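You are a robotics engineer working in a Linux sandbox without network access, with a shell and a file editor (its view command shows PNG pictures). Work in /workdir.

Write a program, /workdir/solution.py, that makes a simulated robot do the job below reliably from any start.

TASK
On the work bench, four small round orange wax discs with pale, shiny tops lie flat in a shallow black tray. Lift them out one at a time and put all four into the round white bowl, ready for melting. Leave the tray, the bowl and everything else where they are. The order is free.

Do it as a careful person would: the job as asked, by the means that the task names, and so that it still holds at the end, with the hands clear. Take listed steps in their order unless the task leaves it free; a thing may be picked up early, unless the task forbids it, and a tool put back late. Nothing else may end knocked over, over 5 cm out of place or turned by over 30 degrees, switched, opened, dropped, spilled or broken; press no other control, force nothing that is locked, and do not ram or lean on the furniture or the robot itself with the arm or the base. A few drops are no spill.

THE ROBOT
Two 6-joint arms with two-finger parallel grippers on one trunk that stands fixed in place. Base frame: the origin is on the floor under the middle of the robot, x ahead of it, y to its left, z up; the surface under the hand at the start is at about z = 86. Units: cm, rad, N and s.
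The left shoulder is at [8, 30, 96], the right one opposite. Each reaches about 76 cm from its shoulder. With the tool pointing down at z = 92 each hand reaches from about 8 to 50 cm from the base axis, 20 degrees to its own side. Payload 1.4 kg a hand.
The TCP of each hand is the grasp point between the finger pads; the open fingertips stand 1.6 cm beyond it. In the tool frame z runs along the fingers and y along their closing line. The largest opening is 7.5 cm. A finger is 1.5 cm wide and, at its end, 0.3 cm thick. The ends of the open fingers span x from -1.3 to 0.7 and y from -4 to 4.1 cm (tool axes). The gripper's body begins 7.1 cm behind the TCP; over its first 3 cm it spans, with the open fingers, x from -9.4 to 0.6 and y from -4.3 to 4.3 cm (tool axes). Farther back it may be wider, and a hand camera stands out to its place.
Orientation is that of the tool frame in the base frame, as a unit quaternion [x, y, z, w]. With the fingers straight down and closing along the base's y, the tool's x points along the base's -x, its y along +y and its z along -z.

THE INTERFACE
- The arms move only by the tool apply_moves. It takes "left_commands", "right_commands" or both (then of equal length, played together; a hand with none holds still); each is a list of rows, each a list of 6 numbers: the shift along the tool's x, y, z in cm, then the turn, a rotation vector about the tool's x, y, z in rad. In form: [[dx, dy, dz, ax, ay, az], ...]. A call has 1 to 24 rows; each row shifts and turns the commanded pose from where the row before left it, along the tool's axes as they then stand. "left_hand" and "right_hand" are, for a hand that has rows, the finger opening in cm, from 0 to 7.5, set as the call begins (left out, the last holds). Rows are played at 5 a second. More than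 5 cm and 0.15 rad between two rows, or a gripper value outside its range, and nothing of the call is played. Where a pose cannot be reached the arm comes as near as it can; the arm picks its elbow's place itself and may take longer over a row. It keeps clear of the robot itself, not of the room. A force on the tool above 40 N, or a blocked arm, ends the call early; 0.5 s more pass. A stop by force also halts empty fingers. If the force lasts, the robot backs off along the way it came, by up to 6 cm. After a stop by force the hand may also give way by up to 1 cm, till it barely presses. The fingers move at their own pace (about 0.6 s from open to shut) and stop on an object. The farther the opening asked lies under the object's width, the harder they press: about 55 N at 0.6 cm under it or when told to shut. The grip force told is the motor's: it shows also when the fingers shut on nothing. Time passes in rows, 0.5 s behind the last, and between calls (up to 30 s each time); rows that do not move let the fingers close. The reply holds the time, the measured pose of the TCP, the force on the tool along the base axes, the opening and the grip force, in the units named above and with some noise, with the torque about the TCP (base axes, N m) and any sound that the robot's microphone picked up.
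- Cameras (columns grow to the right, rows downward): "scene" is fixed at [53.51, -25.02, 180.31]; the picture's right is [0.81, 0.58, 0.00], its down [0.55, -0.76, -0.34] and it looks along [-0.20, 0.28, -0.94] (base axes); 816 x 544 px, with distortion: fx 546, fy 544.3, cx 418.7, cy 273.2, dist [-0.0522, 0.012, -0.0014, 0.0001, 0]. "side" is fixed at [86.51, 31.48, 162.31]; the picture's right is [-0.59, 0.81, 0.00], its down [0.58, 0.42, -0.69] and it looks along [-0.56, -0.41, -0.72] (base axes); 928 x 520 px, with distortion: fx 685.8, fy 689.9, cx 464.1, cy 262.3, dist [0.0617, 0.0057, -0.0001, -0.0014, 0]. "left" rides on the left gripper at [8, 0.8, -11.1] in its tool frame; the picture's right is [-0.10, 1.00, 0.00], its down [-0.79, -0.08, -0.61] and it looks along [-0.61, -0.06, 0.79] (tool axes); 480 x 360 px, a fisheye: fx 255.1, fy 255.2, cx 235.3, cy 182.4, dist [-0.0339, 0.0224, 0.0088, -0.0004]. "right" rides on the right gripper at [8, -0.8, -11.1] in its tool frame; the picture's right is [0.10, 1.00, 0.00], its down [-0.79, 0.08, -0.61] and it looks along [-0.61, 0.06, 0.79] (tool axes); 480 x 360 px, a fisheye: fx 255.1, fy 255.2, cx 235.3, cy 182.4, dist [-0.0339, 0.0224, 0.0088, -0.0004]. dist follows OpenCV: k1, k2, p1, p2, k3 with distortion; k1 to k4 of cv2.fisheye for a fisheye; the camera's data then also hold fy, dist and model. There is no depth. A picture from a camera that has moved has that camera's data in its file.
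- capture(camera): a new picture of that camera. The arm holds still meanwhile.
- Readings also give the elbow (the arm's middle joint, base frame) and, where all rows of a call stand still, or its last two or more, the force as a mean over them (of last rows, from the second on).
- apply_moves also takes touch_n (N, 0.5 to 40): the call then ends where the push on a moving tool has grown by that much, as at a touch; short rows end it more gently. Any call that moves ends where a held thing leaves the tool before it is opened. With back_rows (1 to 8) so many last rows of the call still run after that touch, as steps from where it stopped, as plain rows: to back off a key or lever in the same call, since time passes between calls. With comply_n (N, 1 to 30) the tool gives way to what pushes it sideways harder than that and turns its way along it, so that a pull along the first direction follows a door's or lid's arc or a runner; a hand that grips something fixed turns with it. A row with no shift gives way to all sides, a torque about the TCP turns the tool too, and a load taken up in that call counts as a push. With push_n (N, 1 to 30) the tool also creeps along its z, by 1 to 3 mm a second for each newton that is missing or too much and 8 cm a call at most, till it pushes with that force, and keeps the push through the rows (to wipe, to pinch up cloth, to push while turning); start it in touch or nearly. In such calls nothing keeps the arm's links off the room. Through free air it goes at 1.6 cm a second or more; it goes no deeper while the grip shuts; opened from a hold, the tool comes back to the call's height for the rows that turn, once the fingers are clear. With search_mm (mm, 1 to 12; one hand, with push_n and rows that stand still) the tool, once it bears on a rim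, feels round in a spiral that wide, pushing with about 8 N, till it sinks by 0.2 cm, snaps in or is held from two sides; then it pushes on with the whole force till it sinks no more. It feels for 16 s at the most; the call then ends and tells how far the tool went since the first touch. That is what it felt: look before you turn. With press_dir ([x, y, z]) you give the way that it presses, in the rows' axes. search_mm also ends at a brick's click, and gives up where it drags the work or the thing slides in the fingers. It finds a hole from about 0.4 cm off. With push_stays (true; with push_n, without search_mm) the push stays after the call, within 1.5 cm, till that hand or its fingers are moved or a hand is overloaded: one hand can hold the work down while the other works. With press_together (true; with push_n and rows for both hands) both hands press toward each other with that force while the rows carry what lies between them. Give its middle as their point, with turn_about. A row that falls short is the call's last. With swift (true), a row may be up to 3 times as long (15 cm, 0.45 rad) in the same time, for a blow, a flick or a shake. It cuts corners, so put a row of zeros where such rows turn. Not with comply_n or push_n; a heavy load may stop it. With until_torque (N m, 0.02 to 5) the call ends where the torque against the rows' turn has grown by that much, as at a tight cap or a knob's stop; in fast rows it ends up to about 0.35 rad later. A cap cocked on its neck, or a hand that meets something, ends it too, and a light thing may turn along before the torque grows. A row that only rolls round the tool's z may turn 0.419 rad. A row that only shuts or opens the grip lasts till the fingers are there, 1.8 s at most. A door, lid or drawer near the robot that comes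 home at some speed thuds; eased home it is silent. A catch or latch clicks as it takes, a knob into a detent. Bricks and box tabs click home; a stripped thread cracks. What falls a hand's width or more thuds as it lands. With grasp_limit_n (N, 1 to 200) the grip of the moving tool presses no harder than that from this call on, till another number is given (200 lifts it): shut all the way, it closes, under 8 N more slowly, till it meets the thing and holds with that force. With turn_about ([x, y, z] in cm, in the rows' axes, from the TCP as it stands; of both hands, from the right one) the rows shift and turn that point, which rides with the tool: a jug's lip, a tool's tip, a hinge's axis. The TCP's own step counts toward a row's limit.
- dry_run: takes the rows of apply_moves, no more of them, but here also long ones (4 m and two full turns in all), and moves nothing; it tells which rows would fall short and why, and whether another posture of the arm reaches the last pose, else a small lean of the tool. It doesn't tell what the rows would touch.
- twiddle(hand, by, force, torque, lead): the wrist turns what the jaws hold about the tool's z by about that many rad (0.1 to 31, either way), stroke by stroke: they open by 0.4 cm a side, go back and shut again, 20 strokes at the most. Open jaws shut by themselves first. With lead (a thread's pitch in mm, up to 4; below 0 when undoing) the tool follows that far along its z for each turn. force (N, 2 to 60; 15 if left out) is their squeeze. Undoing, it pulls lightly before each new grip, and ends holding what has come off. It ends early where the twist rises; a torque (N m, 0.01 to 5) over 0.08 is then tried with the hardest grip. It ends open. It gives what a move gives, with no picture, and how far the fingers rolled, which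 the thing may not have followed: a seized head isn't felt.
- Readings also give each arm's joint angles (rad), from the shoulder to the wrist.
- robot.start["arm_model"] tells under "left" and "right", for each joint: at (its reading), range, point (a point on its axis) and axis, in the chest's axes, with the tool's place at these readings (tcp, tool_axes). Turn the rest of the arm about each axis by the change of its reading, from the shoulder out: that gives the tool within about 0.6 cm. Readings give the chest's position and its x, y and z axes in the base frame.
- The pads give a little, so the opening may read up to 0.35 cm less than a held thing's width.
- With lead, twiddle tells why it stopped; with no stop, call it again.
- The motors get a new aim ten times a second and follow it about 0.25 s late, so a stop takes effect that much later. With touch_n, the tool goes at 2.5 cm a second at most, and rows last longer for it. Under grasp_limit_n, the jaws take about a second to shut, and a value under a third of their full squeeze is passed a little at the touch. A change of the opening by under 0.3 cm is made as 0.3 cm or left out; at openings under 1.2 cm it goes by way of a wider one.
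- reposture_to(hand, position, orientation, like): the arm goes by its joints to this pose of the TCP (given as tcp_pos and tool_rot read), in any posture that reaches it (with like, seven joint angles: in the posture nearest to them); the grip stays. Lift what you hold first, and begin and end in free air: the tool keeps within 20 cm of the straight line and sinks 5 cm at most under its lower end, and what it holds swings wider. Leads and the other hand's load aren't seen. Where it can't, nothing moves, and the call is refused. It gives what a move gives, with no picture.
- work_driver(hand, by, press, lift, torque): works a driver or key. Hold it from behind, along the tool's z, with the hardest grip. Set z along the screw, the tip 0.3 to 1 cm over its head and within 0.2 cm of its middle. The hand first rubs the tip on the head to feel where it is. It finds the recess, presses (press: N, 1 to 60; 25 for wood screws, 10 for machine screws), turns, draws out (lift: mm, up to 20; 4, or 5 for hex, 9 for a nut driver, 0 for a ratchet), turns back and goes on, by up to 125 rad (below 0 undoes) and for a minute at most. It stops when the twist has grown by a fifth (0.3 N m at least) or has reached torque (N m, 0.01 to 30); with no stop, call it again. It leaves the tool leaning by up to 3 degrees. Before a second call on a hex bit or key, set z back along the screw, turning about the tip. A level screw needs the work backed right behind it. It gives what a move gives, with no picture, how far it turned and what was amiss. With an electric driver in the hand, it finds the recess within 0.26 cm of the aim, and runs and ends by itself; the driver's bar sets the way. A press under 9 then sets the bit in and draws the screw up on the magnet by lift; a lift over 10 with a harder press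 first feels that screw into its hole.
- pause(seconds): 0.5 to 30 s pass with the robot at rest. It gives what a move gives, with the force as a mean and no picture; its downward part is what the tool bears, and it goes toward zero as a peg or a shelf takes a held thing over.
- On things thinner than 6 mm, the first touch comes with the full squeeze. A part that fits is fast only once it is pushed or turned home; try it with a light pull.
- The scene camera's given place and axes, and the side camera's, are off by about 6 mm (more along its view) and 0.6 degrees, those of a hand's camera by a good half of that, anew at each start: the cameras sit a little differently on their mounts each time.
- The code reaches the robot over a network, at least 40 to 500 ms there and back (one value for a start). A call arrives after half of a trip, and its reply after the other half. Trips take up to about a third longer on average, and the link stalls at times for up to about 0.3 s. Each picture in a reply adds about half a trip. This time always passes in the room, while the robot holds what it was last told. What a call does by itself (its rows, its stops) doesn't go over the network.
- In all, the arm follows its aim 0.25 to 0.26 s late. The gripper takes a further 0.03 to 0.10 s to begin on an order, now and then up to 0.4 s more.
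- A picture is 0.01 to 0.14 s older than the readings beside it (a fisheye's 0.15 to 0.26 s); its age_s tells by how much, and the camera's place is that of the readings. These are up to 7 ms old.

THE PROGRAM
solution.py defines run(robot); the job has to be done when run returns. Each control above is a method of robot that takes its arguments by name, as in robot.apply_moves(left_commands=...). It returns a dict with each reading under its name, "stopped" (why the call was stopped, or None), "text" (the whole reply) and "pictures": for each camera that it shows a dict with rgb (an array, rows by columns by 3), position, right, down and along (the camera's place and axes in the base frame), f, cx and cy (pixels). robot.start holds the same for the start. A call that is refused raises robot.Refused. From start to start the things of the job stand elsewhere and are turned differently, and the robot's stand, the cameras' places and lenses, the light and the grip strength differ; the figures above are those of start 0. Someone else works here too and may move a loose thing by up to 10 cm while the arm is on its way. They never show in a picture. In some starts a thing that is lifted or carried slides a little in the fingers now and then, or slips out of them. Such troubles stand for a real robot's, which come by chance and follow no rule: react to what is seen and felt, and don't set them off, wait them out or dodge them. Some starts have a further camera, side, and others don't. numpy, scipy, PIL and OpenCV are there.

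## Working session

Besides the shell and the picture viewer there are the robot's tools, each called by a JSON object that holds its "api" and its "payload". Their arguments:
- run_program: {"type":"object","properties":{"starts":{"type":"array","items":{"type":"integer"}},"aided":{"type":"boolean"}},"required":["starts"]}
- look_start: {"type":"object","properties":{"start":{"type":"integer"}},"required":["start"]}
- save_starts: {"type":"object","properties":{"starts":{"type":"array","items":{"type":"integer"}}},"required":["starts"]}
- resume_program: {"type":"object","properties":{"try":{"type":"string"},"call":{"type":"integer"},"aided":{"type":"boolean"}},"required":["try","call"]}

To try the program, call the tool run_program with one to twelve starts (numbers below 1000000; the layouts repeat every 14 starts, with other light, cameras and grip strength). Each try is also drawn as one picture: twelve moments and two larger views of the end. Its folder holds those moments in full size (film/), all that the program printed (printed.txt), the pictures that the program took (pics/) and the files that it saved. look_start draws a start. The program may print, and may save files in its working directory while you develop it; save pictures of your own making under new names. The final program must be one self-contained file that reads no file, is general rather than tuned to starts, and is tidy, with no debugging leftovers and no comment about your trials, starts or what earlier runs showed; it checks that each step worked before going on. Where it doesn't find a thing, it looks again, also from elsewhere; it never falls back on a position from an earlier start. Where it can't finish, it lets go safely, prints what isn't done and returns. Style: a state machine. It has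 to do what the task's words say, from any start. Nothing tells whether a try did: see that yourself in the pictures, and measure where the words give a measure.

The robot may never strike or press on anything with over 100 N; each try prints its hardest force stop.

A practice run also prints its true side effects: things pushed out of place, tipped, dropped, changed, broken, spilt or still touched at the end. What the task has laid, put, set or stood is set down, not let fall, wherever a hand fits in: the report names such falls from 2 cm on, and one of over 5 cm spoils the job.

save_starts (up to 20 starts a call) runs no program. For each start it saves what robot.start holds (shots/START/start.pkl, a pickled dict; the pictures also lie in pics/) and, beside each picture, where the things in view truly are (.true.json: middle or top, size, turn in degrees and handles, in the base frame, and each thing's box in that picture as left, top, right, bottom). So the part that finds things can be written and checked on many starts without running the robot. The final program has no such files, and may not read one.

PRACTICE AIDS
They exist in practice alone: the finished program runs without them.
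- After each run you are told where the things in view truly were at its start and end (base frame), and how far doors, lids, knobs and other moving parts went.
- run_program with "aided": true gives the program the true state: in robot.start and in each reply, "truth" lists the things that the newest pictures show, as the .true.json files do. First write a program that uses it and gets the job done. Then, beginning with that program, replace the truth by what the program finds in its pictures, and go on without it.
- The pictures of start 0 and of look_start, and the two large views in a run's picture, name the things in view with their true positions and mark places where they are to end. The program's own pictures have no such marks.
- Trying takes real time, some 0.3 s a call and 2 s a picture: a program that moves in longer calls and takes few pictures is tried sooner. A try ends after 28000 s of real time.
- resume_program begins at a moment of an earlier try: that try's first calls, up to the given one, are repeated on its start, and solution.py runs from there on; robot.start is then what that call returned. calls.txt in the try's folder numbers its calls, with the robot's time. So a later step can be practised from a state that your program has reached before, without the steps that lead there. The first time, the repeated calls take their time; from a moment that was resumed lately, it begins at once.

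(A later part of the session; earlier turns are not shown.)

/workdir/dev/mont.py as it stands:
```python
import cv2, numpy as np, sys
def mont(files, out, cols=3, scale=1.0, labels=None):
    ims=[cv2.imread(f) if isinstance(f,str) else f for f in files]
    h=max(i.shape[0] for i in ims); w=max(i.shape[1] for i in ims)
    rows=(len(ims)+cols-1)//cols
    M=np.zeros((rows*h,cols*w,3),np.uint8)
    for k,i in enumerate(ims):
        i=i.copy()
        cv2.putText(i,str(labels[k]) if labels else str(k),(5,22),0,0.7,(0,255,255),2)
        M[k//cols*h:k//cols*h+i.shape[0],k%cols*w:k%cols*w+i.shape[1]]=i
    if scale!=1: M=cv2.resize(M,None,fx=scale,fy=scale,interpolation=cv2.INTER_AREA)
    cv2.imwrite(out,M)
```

View /workdir/dev/m0.png

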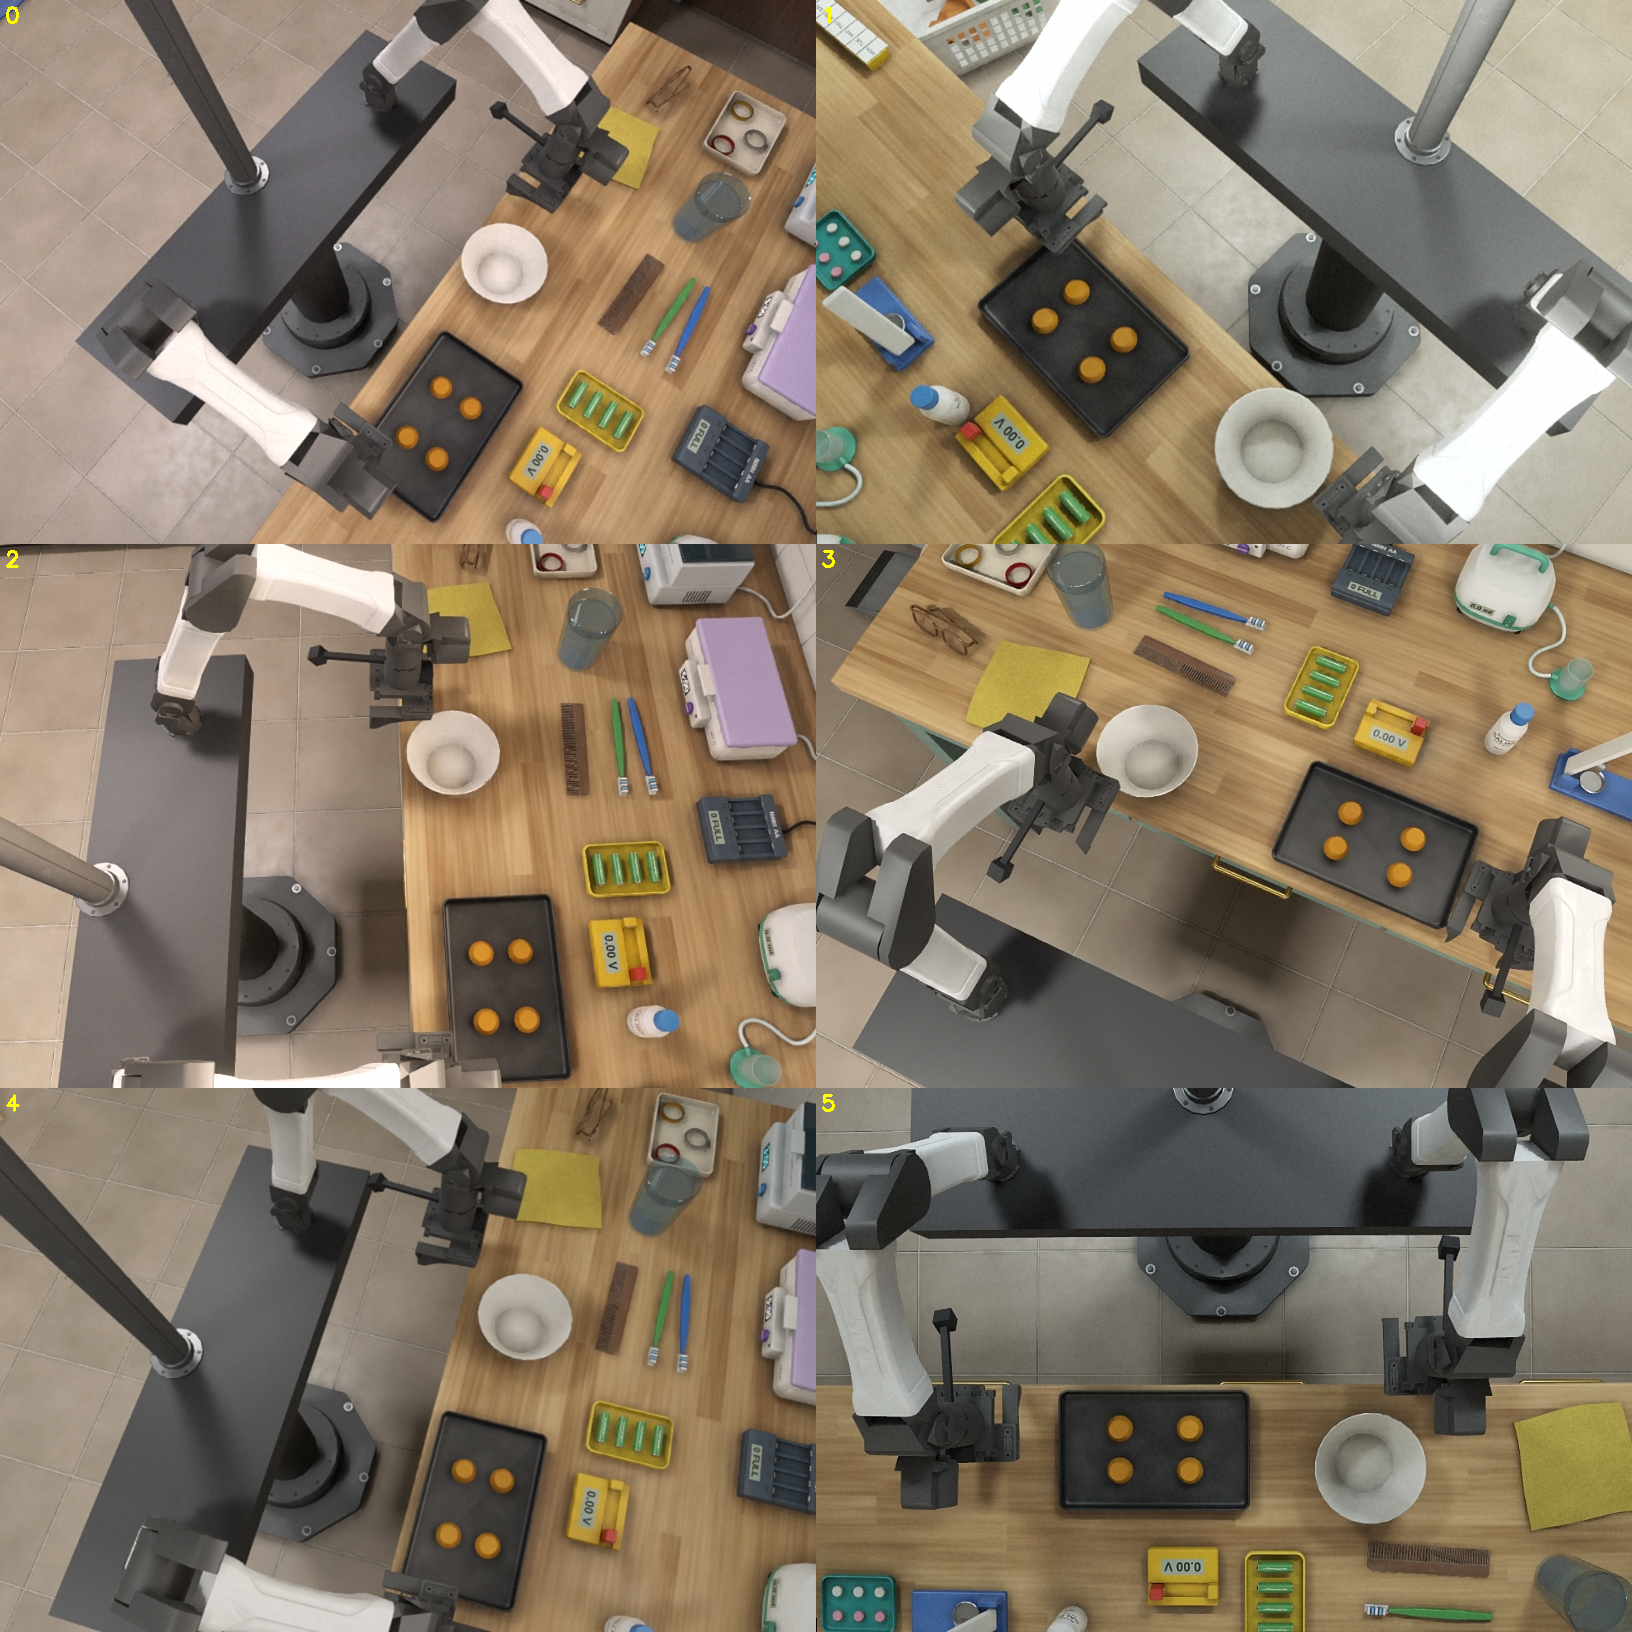

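View /workdir/dev/m1.png

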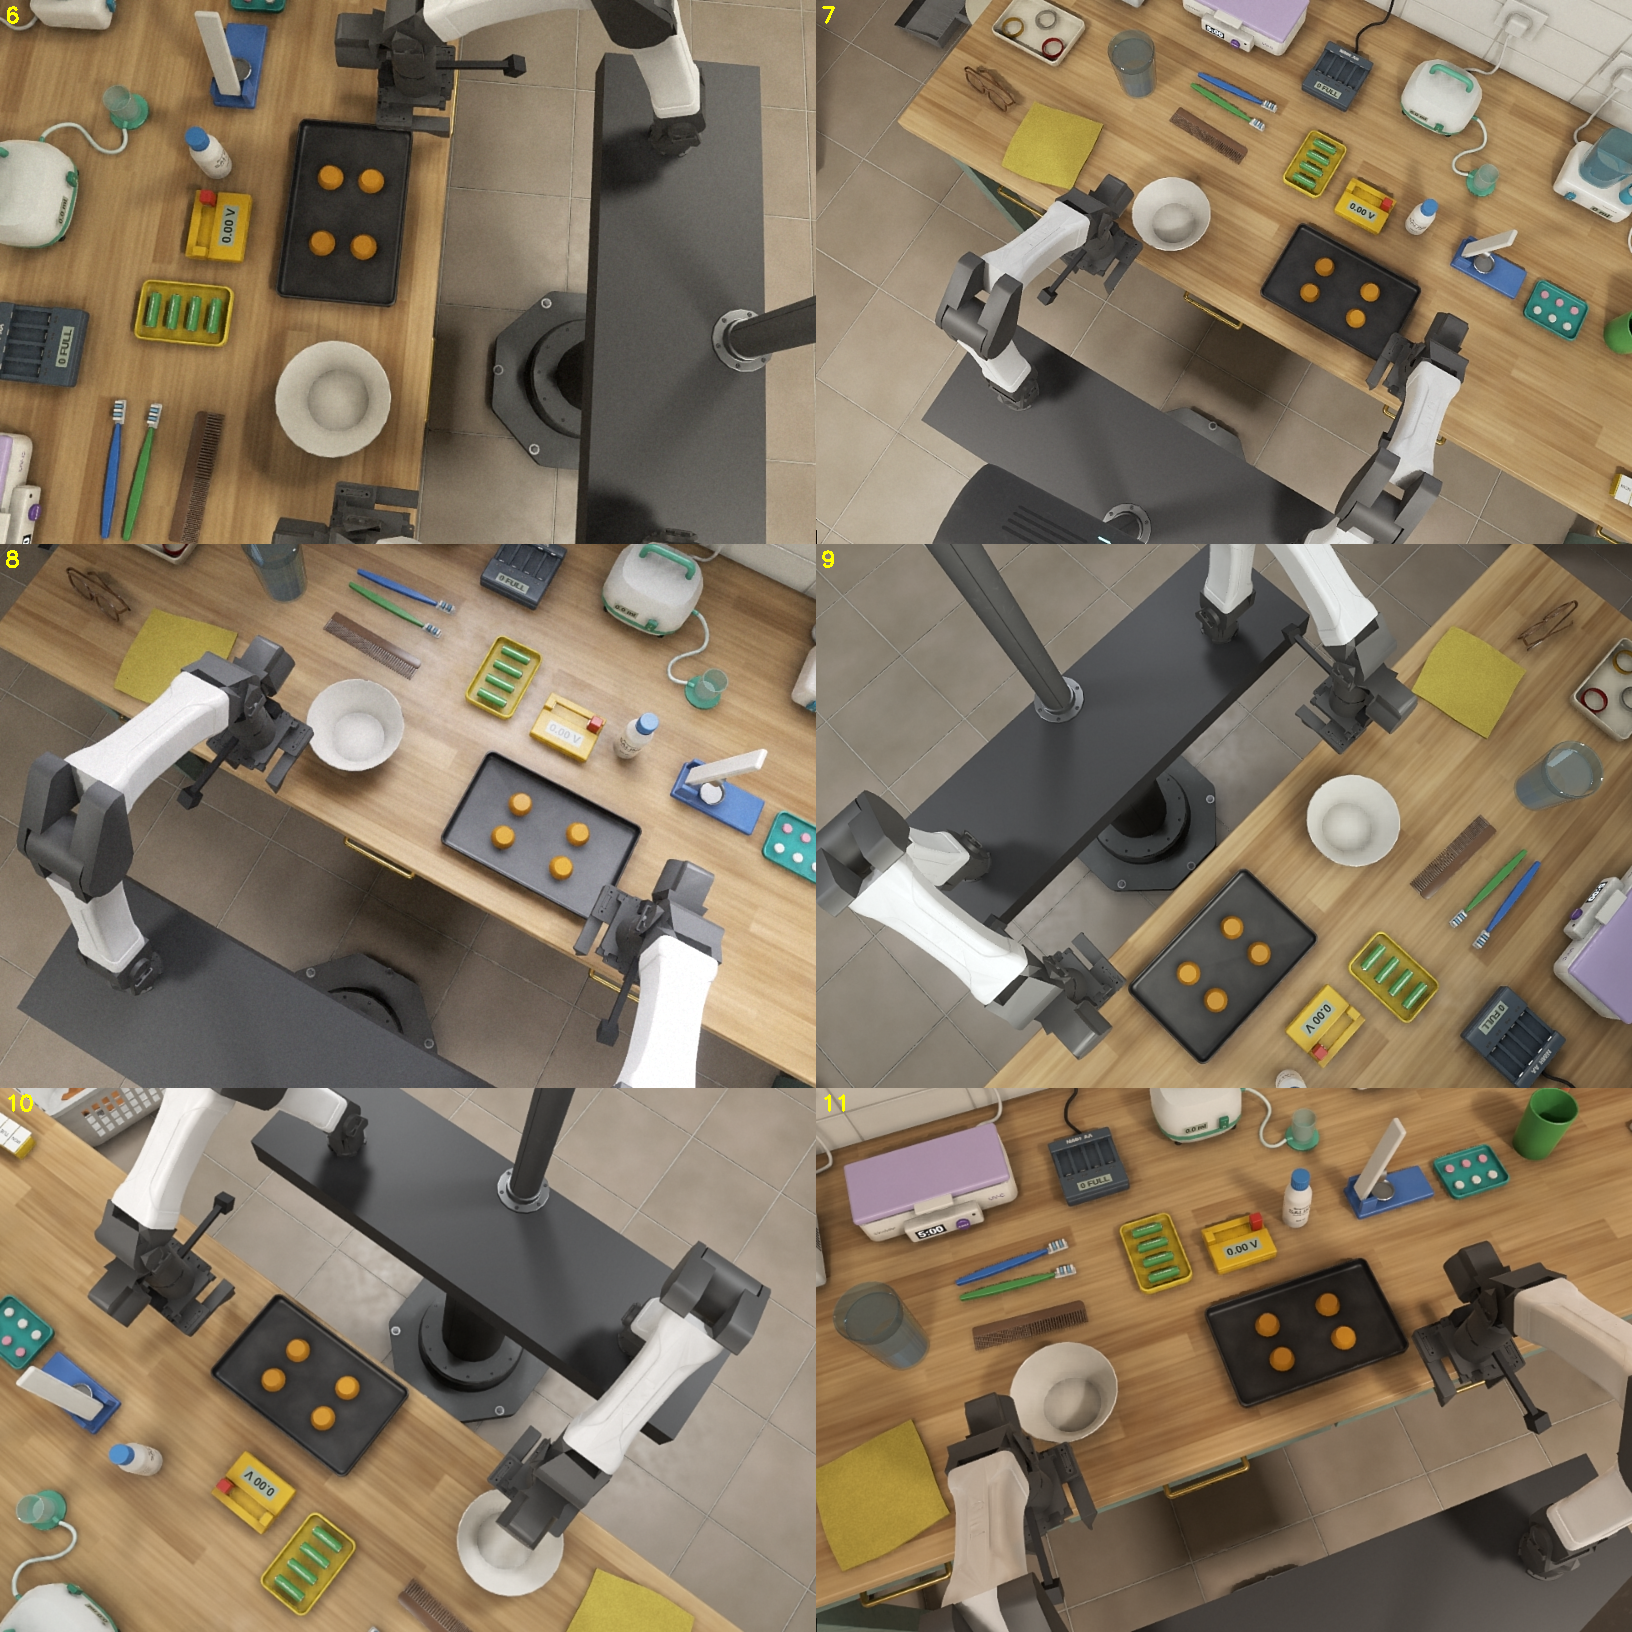

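View /workdir/dev/m2.png

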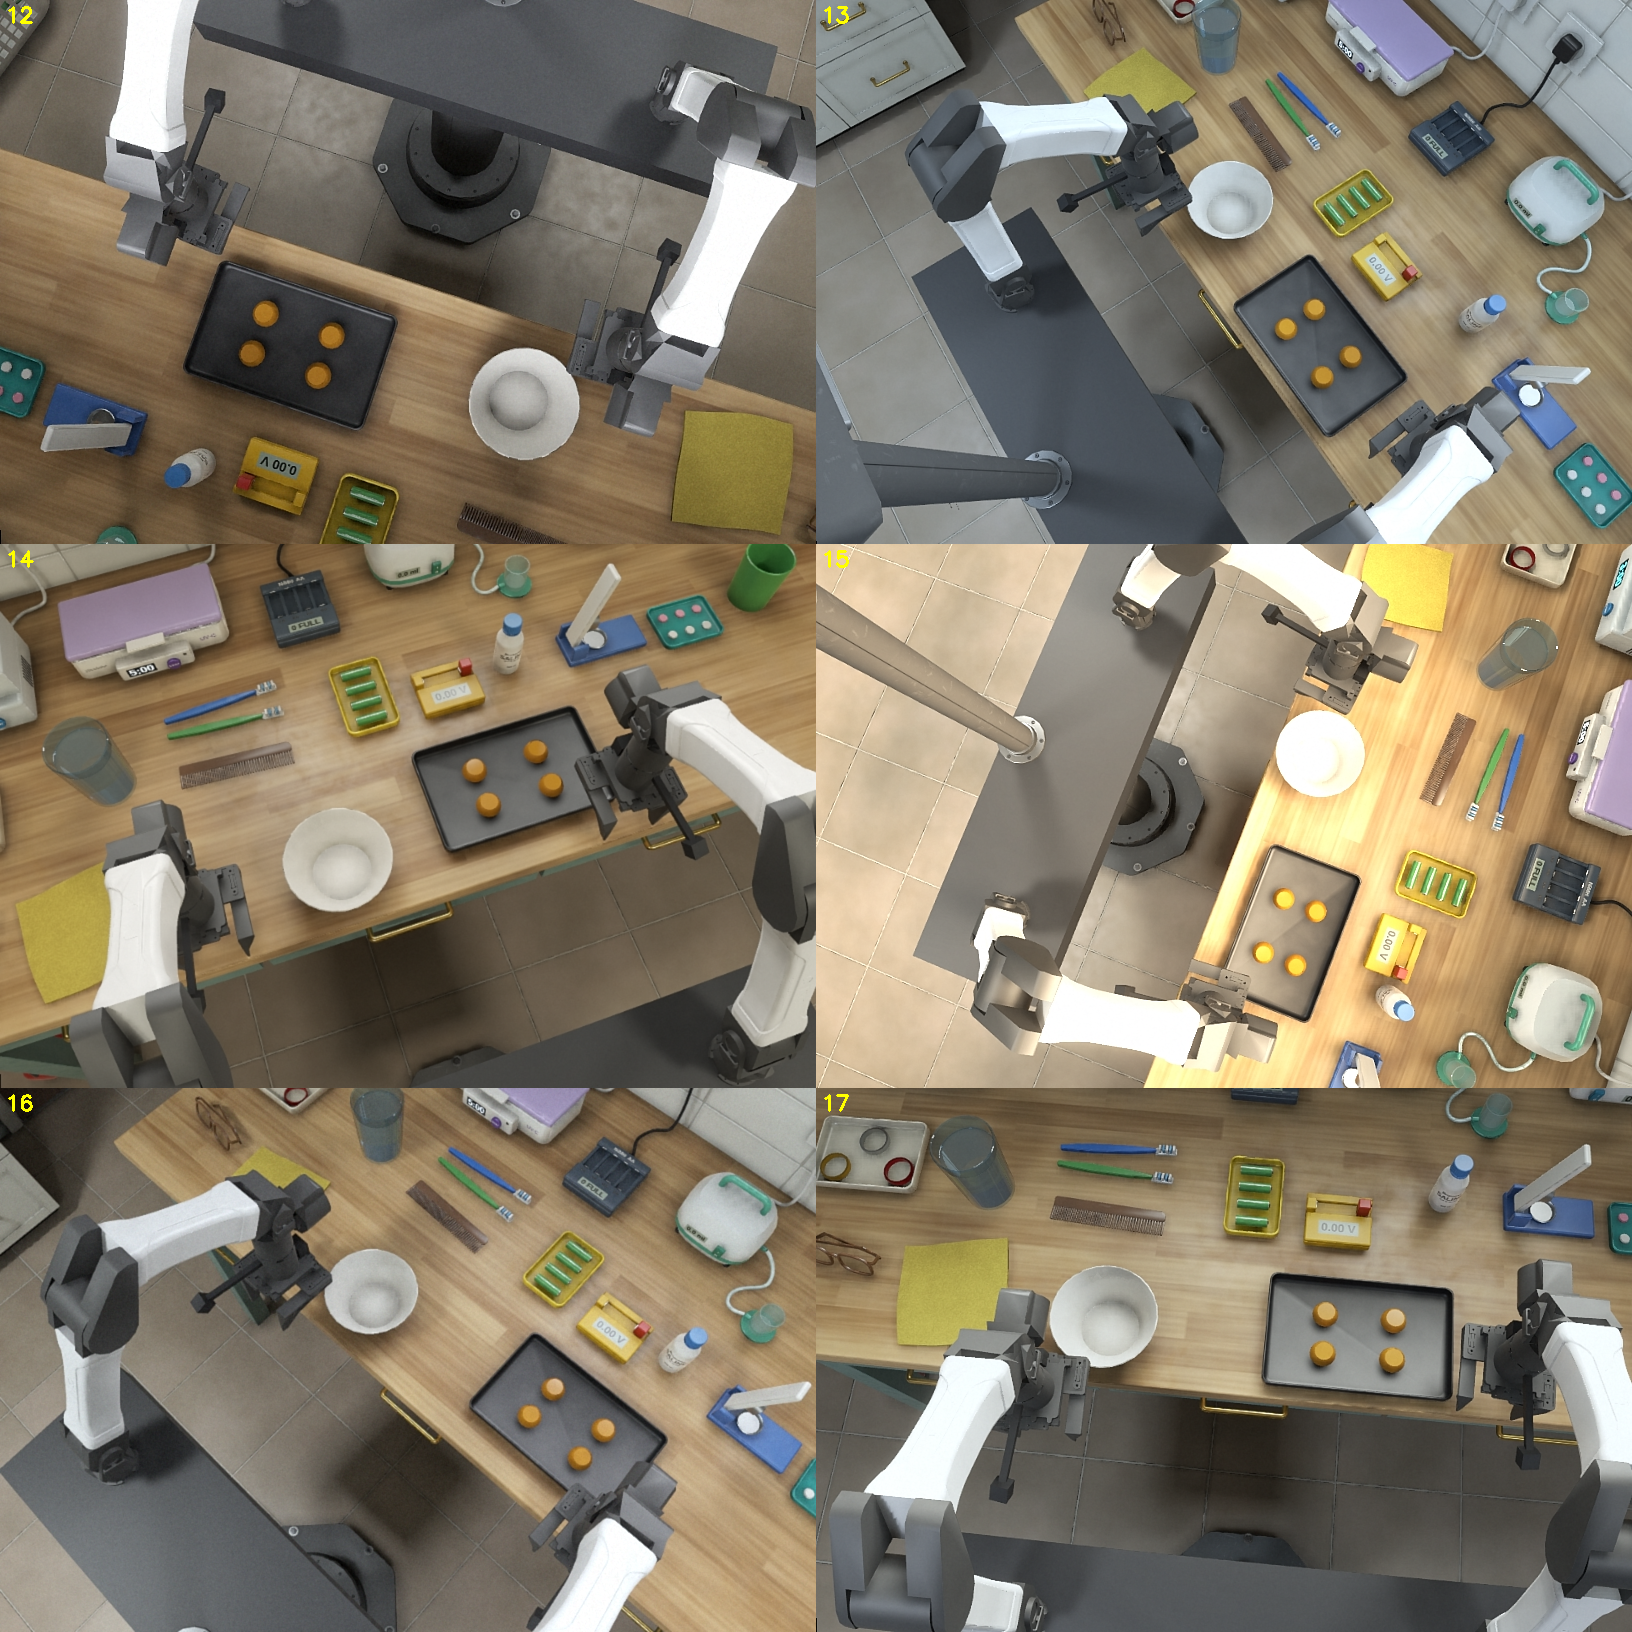

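```bash
cd /workdir/dev; python3 -c "
import json,pickle
for i in range(20):
    s=pickle.load(open(f'../shots/{i}/start.pkl','rb'))
    th={}
    for cam in s['pictures']:
        t=json.load(open(f'../shots/{i}/pics/000_{cam}.true.json'))
        for o in t['things']:
            if 'centre' in o: th[(o['name'],tuple(o['centre']))]=o
    c=s['pictures']['scene']
    print(i,c['position'],c['f'],list(s['pictures']), s['left_tcp_pos'], s['right_tcp_pos'], s['chest position'])
    for k,o in sorted(th.items()):
        if o['name'] in('wax disc','washing bowl','makeup tray'): print('    ',o['name'],o['centre'],o['size'],o['yaw'])
    print('     others:',[(o['name'],o['centre']) for o in th.values() if o['name'] not in('wax disc','washing bowl','makeup tray') and 'drawer' not in o['name'] and o['centre'][0]<67])
"
```

```text
0 [ 53.51 -25.02 180.31] 546.0 ['scene', 'right', 'left', 'side'] [39.93, 29.71, 88.57] [39.75, -30.05, 88.55] [-0.01, -0.0, 96.0]
     makeup tray [53.0, -17.2, 87.0] [27.0, 17.0, 2.0] 90.0
     washing bowl [47.1, 11.2, 89.1] [15.0, 15.0, 6.1] -47.0
     wax disc [50.0, -22.2, 87.2] [3.8, 3.8, 1.6] 90.0
     wax disc [50.0, -12.2, 87.2] [3.8, 3.8, 1.6] 90.0
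     wax disc [56.0, -22.2, 87.2] [3.8, 3.8, 1.6] 90.0
     wax disc [56.0, -12.2, 87.2] [3.8, 3.8, 1.6] 90.0
     others: [('cleaning cloth', [50.7, 48.2, 86.3])]
1 [ 57.39  18.75 181.36] 699.7 ['scene', 'right', 'left', 'side'] [39.76, 30.36, 88.73] [39.82, -29.87, 88.52] [0.0, -0.01, 96.01]
     makeup tray [53.0, -14.6, 87.0] [27.0, 17.0, 2.0] 90.0
     washing bowl [46.6, 15.7, 89.1] [15.0, 15.0, 6.1] -121.0
     wax disc [50.0, -19.6, 87.2] [3.8, 3.8, 1.6] 90.0
     wax disc [50.0, -9.6, 87.2] [3.8, 3.8, 1.6] 90.0
     wax disc [56.0, -19.6, 87.2] [3.8, 3.8, 1.6] 90.0
     wax disc [56.0, -9.6, 87.2] [3.8, 3.8, 1.6] 90.0
     others: [('cleaning cloth', [50.7, 53.2, 86.3])]
2 [ 44.95 -24.8  181.99] 614.5 ['scene', 'right', 'left', 'side'] [39.73, 30.09, 88.45] [39.81, -29.96, 88.46] [0.02, 0.0, 95.99]
     makeup tray [58.0, -17.7, 87.0] [27.0, 17.0, 2.0] 90.0
     washing bowl [52.5, 18.8, 89.1] [15.0, 15.0, 6.1] -169.0
     wax disc [55.0, -22.7, 87.2] [3.8, 3.8, 1.6] 90.0
     wax disc [55.0, -12.7, 87.2] [3.8, 3.8, 1.6] 90.0
     wax disc [61.0, -22.7, 87.2] [3.8, 3.8, 1.6] 90.0
     wax disc [61.0, -12.7, 87.2] [3.8, 3.8, 1.6] 90.0
     others: [('cleaning cloth', [55.7, 48.2, 86.3])]
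3 [ 14.92  -4.4  182.73] 674.5 ['scene', 'right', 'left', 'side'] [30.57, 30.19, 88.68] [39.91, -30.27, 88.6] [-0.01, 0.0, 96.0]
     makeup tray [49.3, -12.0, 87.0] [27.0, 17.0, 2.0] 90.0
     washing bowl [47.2, 24.0, 89.1] [15.0, 15.0, 6.1] -177.0
     wax disc [46.3, -17.0, 87.2] [3.8, 3.8, 1.6] 90.0
     wax disc [46.3, -7.0, 87.2] [3.8, 3.8, 1.6] 90.0
     wax disc [52.3, -17.0, 87.2] [3.8, 3.8, 1.6] 90.0
     wax disc [52.3, -7.0, 87.2] [3.8, 3.8, 1.6] 90.0
     others: [('cleaning cloth', [50.7, 48.2, 86.3]), ('comb', [65.3, 27.0, 86.2])]
4 [ 43.09 -24.7  182.62] 624.6 ['scene', 'right', 'left', 'side'] [30.73, 29.87, 88.62] [39.75, -30.29, 88.59] [-0.0, -0.0, 96.0]
     makeup tray [49.0, -12.0, 87.0] [27.0, 17.0, 2.0] 90.0
     washing bowl [49.6, 18.6, 89.1] [15.0, 15.0, 6.1] -93.0
     wax disc [46.0, -17.0, 87.2] [3.8, 3.8, 1.6] 90.0
     wax disc [46.0, -7.0, 87.2] [3.8, 3.8, 1.6] 90.0
     wax disc [52.0, -17.0, 87.2] [3.8, 3.8, 1.6] 90.0
     wax disc [52.0, -7.0, 87.2] [3.8, 3.8, 1.6] 90.0
     others: [('cleaning cloth', [50.7, 48.2, 86.3]), ('comb', [65.0, 27.0, 86.2])]
5 [ 38.28   6.92 185.86] 699.7 ['scene', 'right', 'left', 'side'] [30.67, 30.07, 88.62] [39.71, -30.13, 88.55] [-0.01, 0.01, 95.98]
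     makeup tray [48.2, -7.0, 87.0] [27.0, 17.0, 2.0] 90.0
     washing bowl [50.2, 22.7, 89.1] [15.0, 15.0, 6.1] -84.0
     wax disc [45.2, -12.0, 87.2] [3.8, 3.8, 1.6] 90.0
     wax disc [45.2, -2.0, 87.2] [3.8, 3.8, 1.6] 90.0
     wax disc [51.2, -12.0, 87.2] [3.8, 3.8, 1.6] 90.0
     wax disc [51.2, -2.0, 87.2] [3.8, 3.8, 1.6] 90.0
     others: [('cleaning cloth', [50.7, 53.2, 86.3]), ('comb', [64.2, 32.0, 86.2])]
6 [ 39.    16.88 183.64] 700.3 ['scene', 'right', 'left', 'side'] [39.73, 29.98, 88.68] [39.87, -30.05, 88.56] [-0.01, 0.0, 96.0]
     makeup tray [53.0, -13.5, 87.0] [27.0, 17.0, 2.0] 90.0
     washing bowl [51.1, 13.4, 89.1] [15.0, 15.0, 6.1] -18.0
     wax disc [50.0, -18.5, 87.2] [3.8, 3.8, 1.6] 90.0
     wax disc [50.0, -8.5, 87.2] [3.8, 3.8, 1.6] 90.0
     wax disc [56.0, -18.5, 87.2] [3.8, 3.8, 1.6] 90.0
     wax disc [56.0, -8.5, 87.2] [3.8, 3.8, 1.6] 90.0
     others: [('cleaning cloth', [50.7, 53.2, 86.3])]
7 [ 14.58  -9.87 217.54] 699.7 ['scene', 'right', 'left', 'side'] [30.84, 29.79, 88.61] [39.46, -29.97, 88.51] [-0.02, -0.0, 96.0]
     makeup tray [53.0, -12.4, 87.0] [27.0, 17.0, 2.0] 90.0
     washing bowl [48.9, 22.8, 89.1] [15.0, 15.0, 6.1] -79.0
     wax disc [50.0, -17.4, 87.2] [3.8, 3.8, 1.6] 90.0
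     wax disc [50.0, -7.4, 87.2] [3.8, 3.8, 1.6] 90.0
     wax disc [56.0, -17.4, 87.2] [3.8, 3.8, 1.6] 90.0
     wax disc [56.0, -7.4, 87.2] [3.8, 3.8, 1.6] 90.0
     others: [('cleaning cloth', [50.7, 53.2, 86.3])]
8 [ 26.32  -5.88 183.4 ] 632.7 ['scene', 'right', 'left', 'side'] [39.78, 29.95, 88.59] [39.73, -29.9, 88.52] [-0.01, 0.01, 96.01]
     makeup tray [53.0, -13.3, 87.0] [27.0, 17.0, 2.0] 90.0
     washing bowl [53.6, 19.6, 89.1] [15.0, 15.0, 6.1] -104.0
     wax disc [50.0, -18.3, 87.2] [3.8, 3.8, 1.6] 90.0
     wax disc [50.0, -8.3, 87.2] [3.8, 3.8, 1.6] 90.0
     wax disc [56.0, -18.3, 87.2] [3.8, 3.8, 1.6] 90.0
     wax disc [56.0, -8.3, 87.2] [3.8, 3.8, 1.6] 90.0
     others: [('cleaning cloth', [50.7, 53.2, 86.3])]
9 [ 47.74 -10.59 185.4 ] 603.6 ['scene', 'right', 'left', 'side'] [30.21, 30.04, 88.91] [30.32, -30.01, 88.46] [0.0, -0.0, 96.0]
     makeup tray [48.0, -12.7, 87.0] [27.0, 17.0, 2.0] 90.0
     washing bowl [47.5, 17.7, 89.1] [15.0, 15.0, 6.1] 148.0
     wax disc [45.0, -17.7, 87.2] [3.8, 3.8, 1.6] 90.0
     wax disc [45.0, -7.7, 87.2] [3.8, 3.8, 1.6] 90.0
     wax disc [51.0, -17.7, 87.2] [3.8, 3.8, 1.6] 90.0
     wax disc [51.0, -7.7, 87.2] [3.8, 3.8, 1.6] 90.0
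     others: [('cleaning cloth', [45.7, 53.2, 86.3]), ('comb', [64.0, 26.3, 86.2]), ('tablet', [64.2, -47.3, 86.7]), ('tablet', [64.2, -50.5, 86.7])]
10 [ 50.76  18.92 188.23] 669.0 ['scene', 'right', 'left', 'side'] [30.66, 29.99, 88.57] [39.87, -30.06, 88.53] [-0.0, 0.01, 96.0]
     makeup tray [43.5, -7.0, 87.0] [27.0, 17.0, 2.0] 90.0
     washing bowl [44.4, 31.0, 89.1] [15.0, 15.0, 6.1] 33.0
     wax disc [40.5, -12.0, 87.2] [3.8, 3.8, 1.6] 90.0
     wax disc [40.5, -2.0, 87.2] [3.8, 3.8, 1.6] 90.0
     wax disc [46.5, -12.0, 87.2] [3.8, 3.8, 1.6] 90.0
     wax disc [46.5, -2.0, 87.2] [3.8, 3.8, 1.6] 90.0
     others: [('cleaning cloth', [45.7, 53.2, 86.3]), ('comb', [59.5, 32.0, 86.2]), ('tablet', [64.2, -47.3, 86.7]), ('tablet', [64.2, -50.5, 86.7])]
11 [  9.78  14.04 182.17] 699.7 ['scene', 'right', 'left', 'side'] [30.71, 30.27, 88.47] [30.32, -30.28, 88.44] [0.01, 0.0, 96.0]
     makeup tray [48.0, -12.4, 87.0] [27.0, 17.0, 2.0] 90.0
     washing bowl [49.1, 23.9, 89.1] [15.0, 15.0, 6.1] 43.0
     wax disc [45.0, -17.4, 87.2] [3.8, 3.8, 1.6] 90.0
     wax disc [45.0, -7.4, 87.2] [3.8, 3.8, 1.6] 90.0
     wax disc [51.0, -17.4, 87.2] [3.8, 3.8, 1.6] 90.0
     wax disc [51.0, -7.4, 87.2] [3.8, 3.8, 1.6] 90.0
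     others: [('cleaning cloth', [45.7, 53.2, 86.3]), ('comb', [64.0, 26.6, 86.2]), ('tablet', [64.2, -47.3, 86.7]), ('tablet', [64.2, -50.5, 86.7])]
12 [ 52.22   5.36 186.54] 699.7 ['scene', 'right', 'left', 'side'] [39.98, 30.26, 88.58] [39.71, -29.99, 88.43] [0.01, 0.01, 96.01]
     makeup tray [58.0, -12.2, 87.0] [27.0, 17.0, 2.0] 90.0
     washing bowl [55.5, 21.0, 89.1] [15.0, 15.0, 6.1] 155.0
     wax disc [55.0, -17.2, 87.2] [3.8, 3.8, 1.6] 90.0
     wax disc [55.0, -7.2, 87.2] [3.8, 3.8, 1.6] 90.0
     wax disc [61.0, -17.2, 87.2] [3.8, 3.8, 1.6] 90.0
     wax disc [61.0, -7.2, 87.2] [3.8, 3.8, 1.6] 90.0
     others: [('cleaning cloth', [55.7, 53.2, 86.3])]
13 [ 19.27 -17.15 182.41] 587.4 ['scene', 'right', 'left', 'side'] [30.53, 30.04, 88.64] [39.95, -30.09, 88.57] [-0.0, 0.0, 95.99]
     makeup tray [44.0, -7.0, 87.0] [27.0, 17.0, 2.0] 90.0
     washing bowl [45.5, 21.3, 89.1] [15.0, 15.0, 6.1] -82.0
     wax disc [41.0, -12.0, 87.2] [3.8, 3.8, 1.6] 90.0
     wax disc [41.0, -2.0, 87.2] [3.8, 3.8, 1.6] 90.0
     wax disc [47.0, -12.0, 87.2] [3.8, 3.8, 1.6] 90.0
     wax disc [47.0, -2.0, 87.2] [3.8, 3.8, 1.6] 90.0
     others: [('cleaning cloth', [45.7, 53.2, 86.3]), ('comb', [60.0, 32.0, 86.2]), ('tablet', [64.2, -47.3, 86.7]), ('tablet', [64.2, -50.5, 86.7])]
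14 [ 12.57  10.16 180.14] 699.7 ['scene', 'right', 'left', 'side'] [39.95, 30.34, 88.62] [39.77, -29.97, 88.54] [-0.01, 0.01, 96.01]
     makeup tray [53.0, -17.2, 87.0] [27.0, 17.0, 2.0] 90.0
     washing bowl [47.1, 11.2, 89.1] [15.0, 15.0, 6.1] -47.0
     wax disc [50.0, -22.2, 87.2] [3.8, 3.8, 1.6] 90.0
     wax disc [50.0, -12.2, 87.2] [3.8, 3.8, 1.6] 90.0
     wax disc [56.0, -22.2, 87.2] [3.8, 3.8, 1.6] 90.0
     wax disc [56.0, -12.2, 87.2] [3.8, 3.8, 1.6] 90.0
     others: [('cleaning cloth', [50.7, 48.2, 86.3])]
15 [ 40.63  -6.3  185.12] 565.0 ['scene', 'right', 'left', 'side'] [39.75, 29.69, 88.73] [39.82, -30.06, 88.56] [-0.01, 0.0, 96.0]
     makeup tray [53.0, -14.6, 87.0] [27.0, 17.0, 2.0] 90.0
     washing bowl [46.6, 15.7, 89.1] [15.0, 15.0, 6.1] -121.0
     wax disc [50.0, -19.6, 87.2] [3.8, 3.8, 1.6] 90.0
     wax disc [50.0, -9.6, 87.2] [3.8, 3.8, 1.6] 90.0
     wax disc [56.0, -19.6, 87.2] [3.8, 3.8, 1.6] 90.0
     wax disc [56.0, -9.6, 87.2] [3.8, 3.8, 1.6] 90.0
     others: [('cleaning cloth', [50.7, 53.2, 86.3])]
16 [ 25.49 -16.76 181.59] 622.4 ['scene', 'right', 'left', 'side'] [39.73, 30.15, 88.57] [39.81, -29.98, 88.45] [-0.02, -0.01, 96.0]
     makeup tray [58.0, -17.7, 87.0] [27.0, 17.0, 2.0] 90.0
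     washing bowl [52.5, 18.8, 89.1] [15.0, 15.0, 6.1] -169.0
     wax disc [55.0, -22.7, 87.2] [3.8, 3.8, 1.6] 90.0
     wax disc [55.0, -12.7, 87.2] [3.8, 3.8, 1.6] 90.0
     wax disc [61.0, -22.7, 87.2] [3.8, 3.8, 1.6] 90.0
     wax disc [61.0, -12.7, 87.2] [3.8, 3.8, 1.6] 90.0
     others: [('cleaning cloth', [55.7, 48.2, 86.3])]
17 [ 16.81   2.82 183.43] 699.7 ['scene', 'right', 'left', 'side'] [30.62, 30.24, 88.7] [39.91, -30.27, 88.6] [-0.03, 0.01, 96.02]
     makeup tray [49.3, -12.0, 87.0] [27.0, 17.0, 2.0] 90.0
     washing bowl [47.2, 24.0, 89.1] [15.0, 15.0, 6.1] -177.0
     wax disc [46.3, -17.0, 87.2] [3.8, 3.8, 1.6] 90.0
     wax disc [46.3, -7.0, 87.2] [3.8, 3.8, 1.6] 90.0
     wax disc [52.3, -17.0, 87.2] [3.8, 3.8, 1.6] 90.0
     wax disc [52.3, -7.0, 87.2] [3.8, 3.8, 1.6] 90.0
     others: [('cleaning cloth', [50.7, 48.2, 86.3]), ('comb', [65.3, 27.0, 86.2])]
18 [ 23.1  -15.74 183.29] 619.8 ['scene', 'right', 'left', 'side'] [30.7, 29.78, 88.62] [39.73, -30.28, 88.58] [0.02, 0.01, 95.99]
     makeup tray [49.0, -12.0, 87.0] [27.0, 17.0, 2.0] 90.0
     washing bowl [49.6, 18.6, 89.1] [15.0, 15.0, 6.1] -93.0
     wax disc [46.0, -17.0, 87.2] [3.8, 3.8, 1.6] 90.0
     wax disc [46.0, -7.0, 87.2] [3.8, 3.8, 1.6] 90.0
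     wax disc [52.0, -17.0, 87.2] [3.8, 3.8, 1.6] 90.0
     wax disc [52.0, -7.0, 87.2] [3.8, 3.8, 1.6] 90.0
     others: [('cleaning cloth', [50.7, 48.2, 86.3]), ('comb', [65.0, 27.0, 86.2])]
19 [ 24.36 -23.88 180.68] 636.4 ['scene', 'right', 'left', 'side'] [30.6, 29.9, 88.59] [39.73, -30.08, 88.57] [-0.0, 0.01, 95.98]
     makeup tray [48.2, -7.0, 87.0] [27.0, 17.0, 2.0] 90.0
     washing bowl [50.2, 22.7, 89.1] [15.0, 15.0, 6.1] -84.0
     wax disc [45.2, -12.0, 87.2] [3.8, 3.8, 1.6] 90.0
     wax disc [45.2, -2.0, 87.2] [3.8, 3.8, 1.6] 90.0
     wax disc [51.2, -12.0, 87.2] [3.8, 3.8, 1.6] 90.0
     wax disc [51.2, -2.0, 87.2] [3.8, 3.8, 1.6] 90.0
     others: [('cleaning cloth', [50.7, 53.2, 86.3]), ('comb', [64.2, 32.0, 86.2])]
```

```bash
cd /workdir/dev; cat > kin.py <<'E'
import numpy as np, pickle
from scipy.spatial.transform import Rotation as Rot
from scipy.optimize import least_squares
class Arm:
    def __init__(s,start,side):
        m=start['arm_model'][side]
        s.at=np.array(m['at']); s.rng=np.array(m['range']); s.pt=np.array(m['point'])+np.array(start['chest position']); s.ax=np.array(m['axis'])
        s.tcp=np.array(m['tcp'])+np.array(start['chest position']); s.R=Rot.from_matrix(np.array(m['tool_axes']).T).as_matrix()
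        s.free=[0,1,3,4,5,6]
    def fk(s,q,allp=False):
        R=np.eye(3); t=np.zeros(3); pts=[]
        for i in s.free:
            pts.append(R@s.pt[i]+t)
            Ri=Rot.from_rotvec(s.ax[i]/np.linalg.norm(s.ax[i])*(q[i]-s.at[i])).as_matrix()
            t=t+R@(s.pt[i]-Ri@s.pt[i]); R=R@Ri
        if allp: return R@s.tcp+t,R@s.R,np.array(pts)
        return R@s.tcp+t,R@s.R
    def ik(s,p,R,q0=None):
        q0=s.at.copy() if q0 is None else q0
        def f(x):
            q=q0.copy(); q[s.free]=x
            pp,RR=s.fk(q)
            return np.r_[pp-p,20*Rot.from_matrix(RR@R.T).as_rotvec()]
        r=least_squares(f,q0[s.free],bounds=(s.rng[s.free,0],s.rng[s.free,1]))
        q=q0.copy(); q[s.free]=r.x
        return q,np.linalg.norm(r.fun)
def tool(az,tilt,roll=0):
    R0=np.diag([-1.,1,-1])
    return Rot.from_euler('z',az).as_matrix()@Rot.from_euler('y',-tilt).as_matrix()@R0@Rot.from_euler('z',roll).as_matrix()
if __name__=='__main__':
    s=pickle.load(open('../shots/0/start.pkl','rb'))
    a=Arm(s,'right')
    for z in (88.3,93,98,104):
      print('z',z)
      for tilt in (0,10,20,25,30,35,40,45,50,60):
        best=None
        for r in np.arange(40,80,0.5):
            q,e=a.ik(np.array([6+r,-30,z]),tool(0,np.radians(tilt)))
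            if e<0.05: best=(r,q.round(2))
            elif best: break
        print(tilt,best, 'cam h',round(11.1*np.cos(np.radians(tilt))-8*np.sin(np.radians(tilt)),1))
E
python3 kin.py
python3 -c "
import json,numpy as np
for i in range(14):
    t=json.load(open(f'../shots/{i}/pics/000_scene.true.json'))['things']
    D=sorted(o['centre'][:2] for o in t if o['name']=='wax disc'); B=[o['centre'][:2] for o in t if o['name']=='washing bowl'][0]
    dr=[o for o in t if 'drawer' in o['name']]
    print(i,'R',[round(float(np.hypot(d[0]-6,d[1]+30)),1) for d in D],'L',[round(float(np.hypot(d[0]-6,d[1]-30)),1) for d in D],'bowl R',round(np.hypot(B[0]-6,B[1]+30),1),'L',round(np.hypot(B[0]-6,B[1]-30),1), dr[0]['handles'][0][0] if dr else None)
"
```

```text
z 88.3
0 (np.float64(46.0), array([-0.  ,  1.11,  0.  ,  0.53,  1.51,  1.57,  0.  ])) cam h 11.1
10 (np.float64(50.5), array([-0.  ,  1.16,  0.  ,  0.39,  1.41,  1.57,  0.  ])) cam h 9.5
20 (np.float64(55.0), array([-0.  ,  1.22,  0.  ,  0.3 ,  1.28,  1.57,  0.  ])) cam h 7.7
25 (np.float64(57.0), array([-0.  ,  1.16,  0.  ,  0.43,  1.11,  1.57,  0.  ])) cam h 6.7
30 (np.float64(59.5), array([-0.  ,  1.27,  0.  ,  0.24,  1.11,  1.57,  0.  ])) cam h 5.6
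35 (np.float64(61.5), array([-0.  ,  1.2 ,  0.  ,  0.42,  0.92,  1.57,  0.  ])) cam h 4.5
40 (np.float64(63.5), array([-0.  ,  1.19,  0.  ,  0.48,  0.78,  1.57,  0.  ])) cam h 3.4
45 (np.float64(66.0), array([-0.  ,  1.33,  0.  ,  0.24,  0.79,  1.57,  0.  ])) cam h 2.2
50 (np.float64(68.0), array([-0.  ,  1.35,  0.  ,  0.24,  0.67,  1.57,  0.  ])) cam h 1.0
60 (np.float64(71.5), array([-0.  ,  1.36,  0.  ,  0.35,  0.39,  1.57,  0.  ])) cam h -1.4
z 93
0 (np.float64(43.0), array([-0.  ,  0.89,  0.  ,  0.74,  1.51,  1.57,  0.  ])) cam h 11.1
10 (np.float64(48.5), array([-0.  ,  1.04,  0.  ,  0.44,  1.48,  1.57,  0.  ])) cam h 9.5
20 (np.float64(53.0), array([-0.  ,  1.07,  0.  ,  0.4 ,  1.32,  1.57,  0.  ])) cam h 7.7
25 (np.float64(55.5), array([-0.  ,  1.16,  0.  ,  0.24,  1.3 ,  1.57,  0.  ])) cam h 6.7
30 (np.float64(57.5), array([-0.  ,  1.07,  0.  ,  0.44,  1.11,  1.57,  0.  ])) cam h 5.6
35 (np.float64(60.0), array([-0.  ,  1.14,  0.  ,  0.35,  1.05,  1.57,  0.  ])) cam h 4.5
40 (np.float64(62.0), array([-0.  ,  1.1 ,  0.  ,  0.47,  0.88,  1.57,  0.  ])) cam h 3.4
45 (np.float64(64.5), array([-0.  ,  1.18,  0.  ,  0.34,  0.83,  1.57,  0.  ])) cam h 2.2
50 (np.float64(66.5), array([-0.  ,  1.17,  0.  ,  0.41,  0.68,  1.57,  0.  ])) cam h 1.0
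60 (np.float64(70.5), array([-0.  ,  1.26,  0.  ,  0.36,  0.47,  1.57,  0.  ])) cam h -1.4
z 98
0 None cam h 11.1
10 (np.float64(45.0), array([-0.  ,  0.83,  0.  ,  0.63,  1.5 ,  1.57,  0.  ])) cam h 9.5
20 (np.float64(50.5), array([-0.  ,  0.98,  0.  ,  0.36,  1.45,  1.57,  0.  ])) cam h 7.7
25 (np.float64(53.0), array([-0.  ,  1.05,  0.  ,  0.24,  1.41,  1.57,  0.  ])) cam h 6.7
30 (np.float64(55.0), array([-0.  ,  0.96,  0.  ,  0.46,  1.2 ,  1.57,  0.  ])) cam h 5.6
35 (np.float64(57.5), array([-0.  ,  0.99,  0.  ,  0.43,  1.11,  1.57,  0.  ])) cam h 4.5
40 (np.float64(60.0), array([-0.  ,  1.03,  0.  ,  0.39,  1.03,  1.57,  0.  ])) cam h 3.4
45 (np.float64(62.5), array([-0.  ,  1.1 ,  0.  ,  0.29,  0.96,  1.57,  0.  ])) cam h 2.2
50 (np.float64(64.5), array([-0.  ,  1.05,  0.  ,  0.45,  0.77,  1.57,  0.  ])) cam h 1.0
60 (np.float64(69.0), array([-0.  ,  1.18,  0.  ,  0.32,  0.6 ,  1.57,  0.  ])) cam h -1.4
z 104
0 None cam h 11.1
10 None cam h 9.5
20 (np.float64(46.0), array([-0.  ,  0.77,  0.  ,  0.49,  1.53,  1.57,  0.  ])) cam h 7.7
25 (np.float64(49.0), array([-0.  ,  0.9 ,  0.  ,  0.27,  1.54,  1.57,  0.  ])) cam h 6.7
30 (np.float64(51.5), array([-0.  ,  0.93,  0.  ,  0.24,  1.45,  1.57,  0.  ])) cam h 5.6
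35 (np.float64(54.0), array([-0.  ,  0.92,  0.  ,  0.3 ,  1.32,  1.57,  0.  ])) cam h 4.5
40 (np.float64(56.5), array([-0.  ,  0.91,  0.  ,  0.36,  1.18,  1.57,  0.  ])) cam h 3.4
45 (np.float64(59.0), array([-0.  ,  0.92,  0.  ,  0.39,  1.05,  1.57,  0.  ])) cam h 2.2
50 (np.float64(61.5), array([-0.  ,  0.95,  0.  ,  0.39,  0.93,  1.57,  0.  ])) cam h 1.0
60 (np.float64(66.0), array([-0.  ,  0.97,  0.  ,  0.47,  0.65,  1.57,  0.  ])) cam h -1.4
0 R [44.7, 47.5, 50.6, 53.1] L [68.3, 61.0, 72.3, 65.4] bowl R 58.2 L 45.2 39.0
1 R [45.2, 48.5, 51.1, 54.0] L [66.3, 59.2, 70.4, 63.8] bowl R 61.1 L 43.0 39.0
2 R [49.5, 52.0, 55.5, 57.7] L [72.0, 65.0, 76.2, 69.6] bowl R 67.4 L 47.8 44.0
3 R [42.3, 46.4, 48.1, 51.7] L [61.9, 54.7, 66.0, 59.3] bowl R 67.9 L 41.6 39.0
4 R [42.1, 46.1, 47.8, 51.4] L [61.7, 54.5, 65.8, 59.0] bowl R 65.3 L 45.1 39.0
5 R [43.1, 48.2, 48.7, 53.2] L [57.5, 50.6, 61.7, 55.4] bowl R 68.8 L 44.8 39.0
6 R [45.5, 49.0, 51.3, 54.4] L [65.5, 58.5, 69.7, 63.1] bowl R 62.6 L 48.1 39.0
7 R [45.8, 49.5, 51.6, 54.9] L [64.7, 57.7, 68.9, 62.4] bowl R 68.0 L 43.5 39.0
8 R [45.5, 49.1, 51.4, 54.5] L [65.3, 58.3, 69.5, 63.0] bowl R 68.7 L 48.7 39.0
9 R [40.9, 44.9, 46.7, 50.2] L [61.6, 54.2, 65.6, 58.7] bowl R 63.2 L 43.3 34.0
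10 R [38.9, 44.4, 44.3, 49.2] L [54.4, 47.1, 58.3, 51.6] bowl R 72.1 L 38.4 34.0
11 R [41.0, 45.1, 46.7, 50.4] L [61.4, 54.0, 65.4, 58.5] bowl R 69.0 L 43.5 34.0
12 R [50.6, 54.0, 56.5, 59.5] L [68.0, 61.5, 72.5, 66.4] bowl R 71.1 L 50.3 44.0
13 R [39.4, 44.8, 44.8, 49.6] L [54.7, 47.4, 58.7, 52.0] bowl R 64.7 L 40.4 34.0
```

```bash
cd /workdir/dev; python3 -c "
from mont import *
import cv2
ims=[cv2.resize(cv2.imread(f'../shots/{i}/pics/000_{c}.png'),None,fx=1.5,fy=1.5,interpolation=cv2.INTER_CUBIC) for i,c in [(0,'right'),(6,'right'),(13,'right'),(10,'left')]]
mont(ims,'m0.png',2)
"
```

```text
(no output)
```

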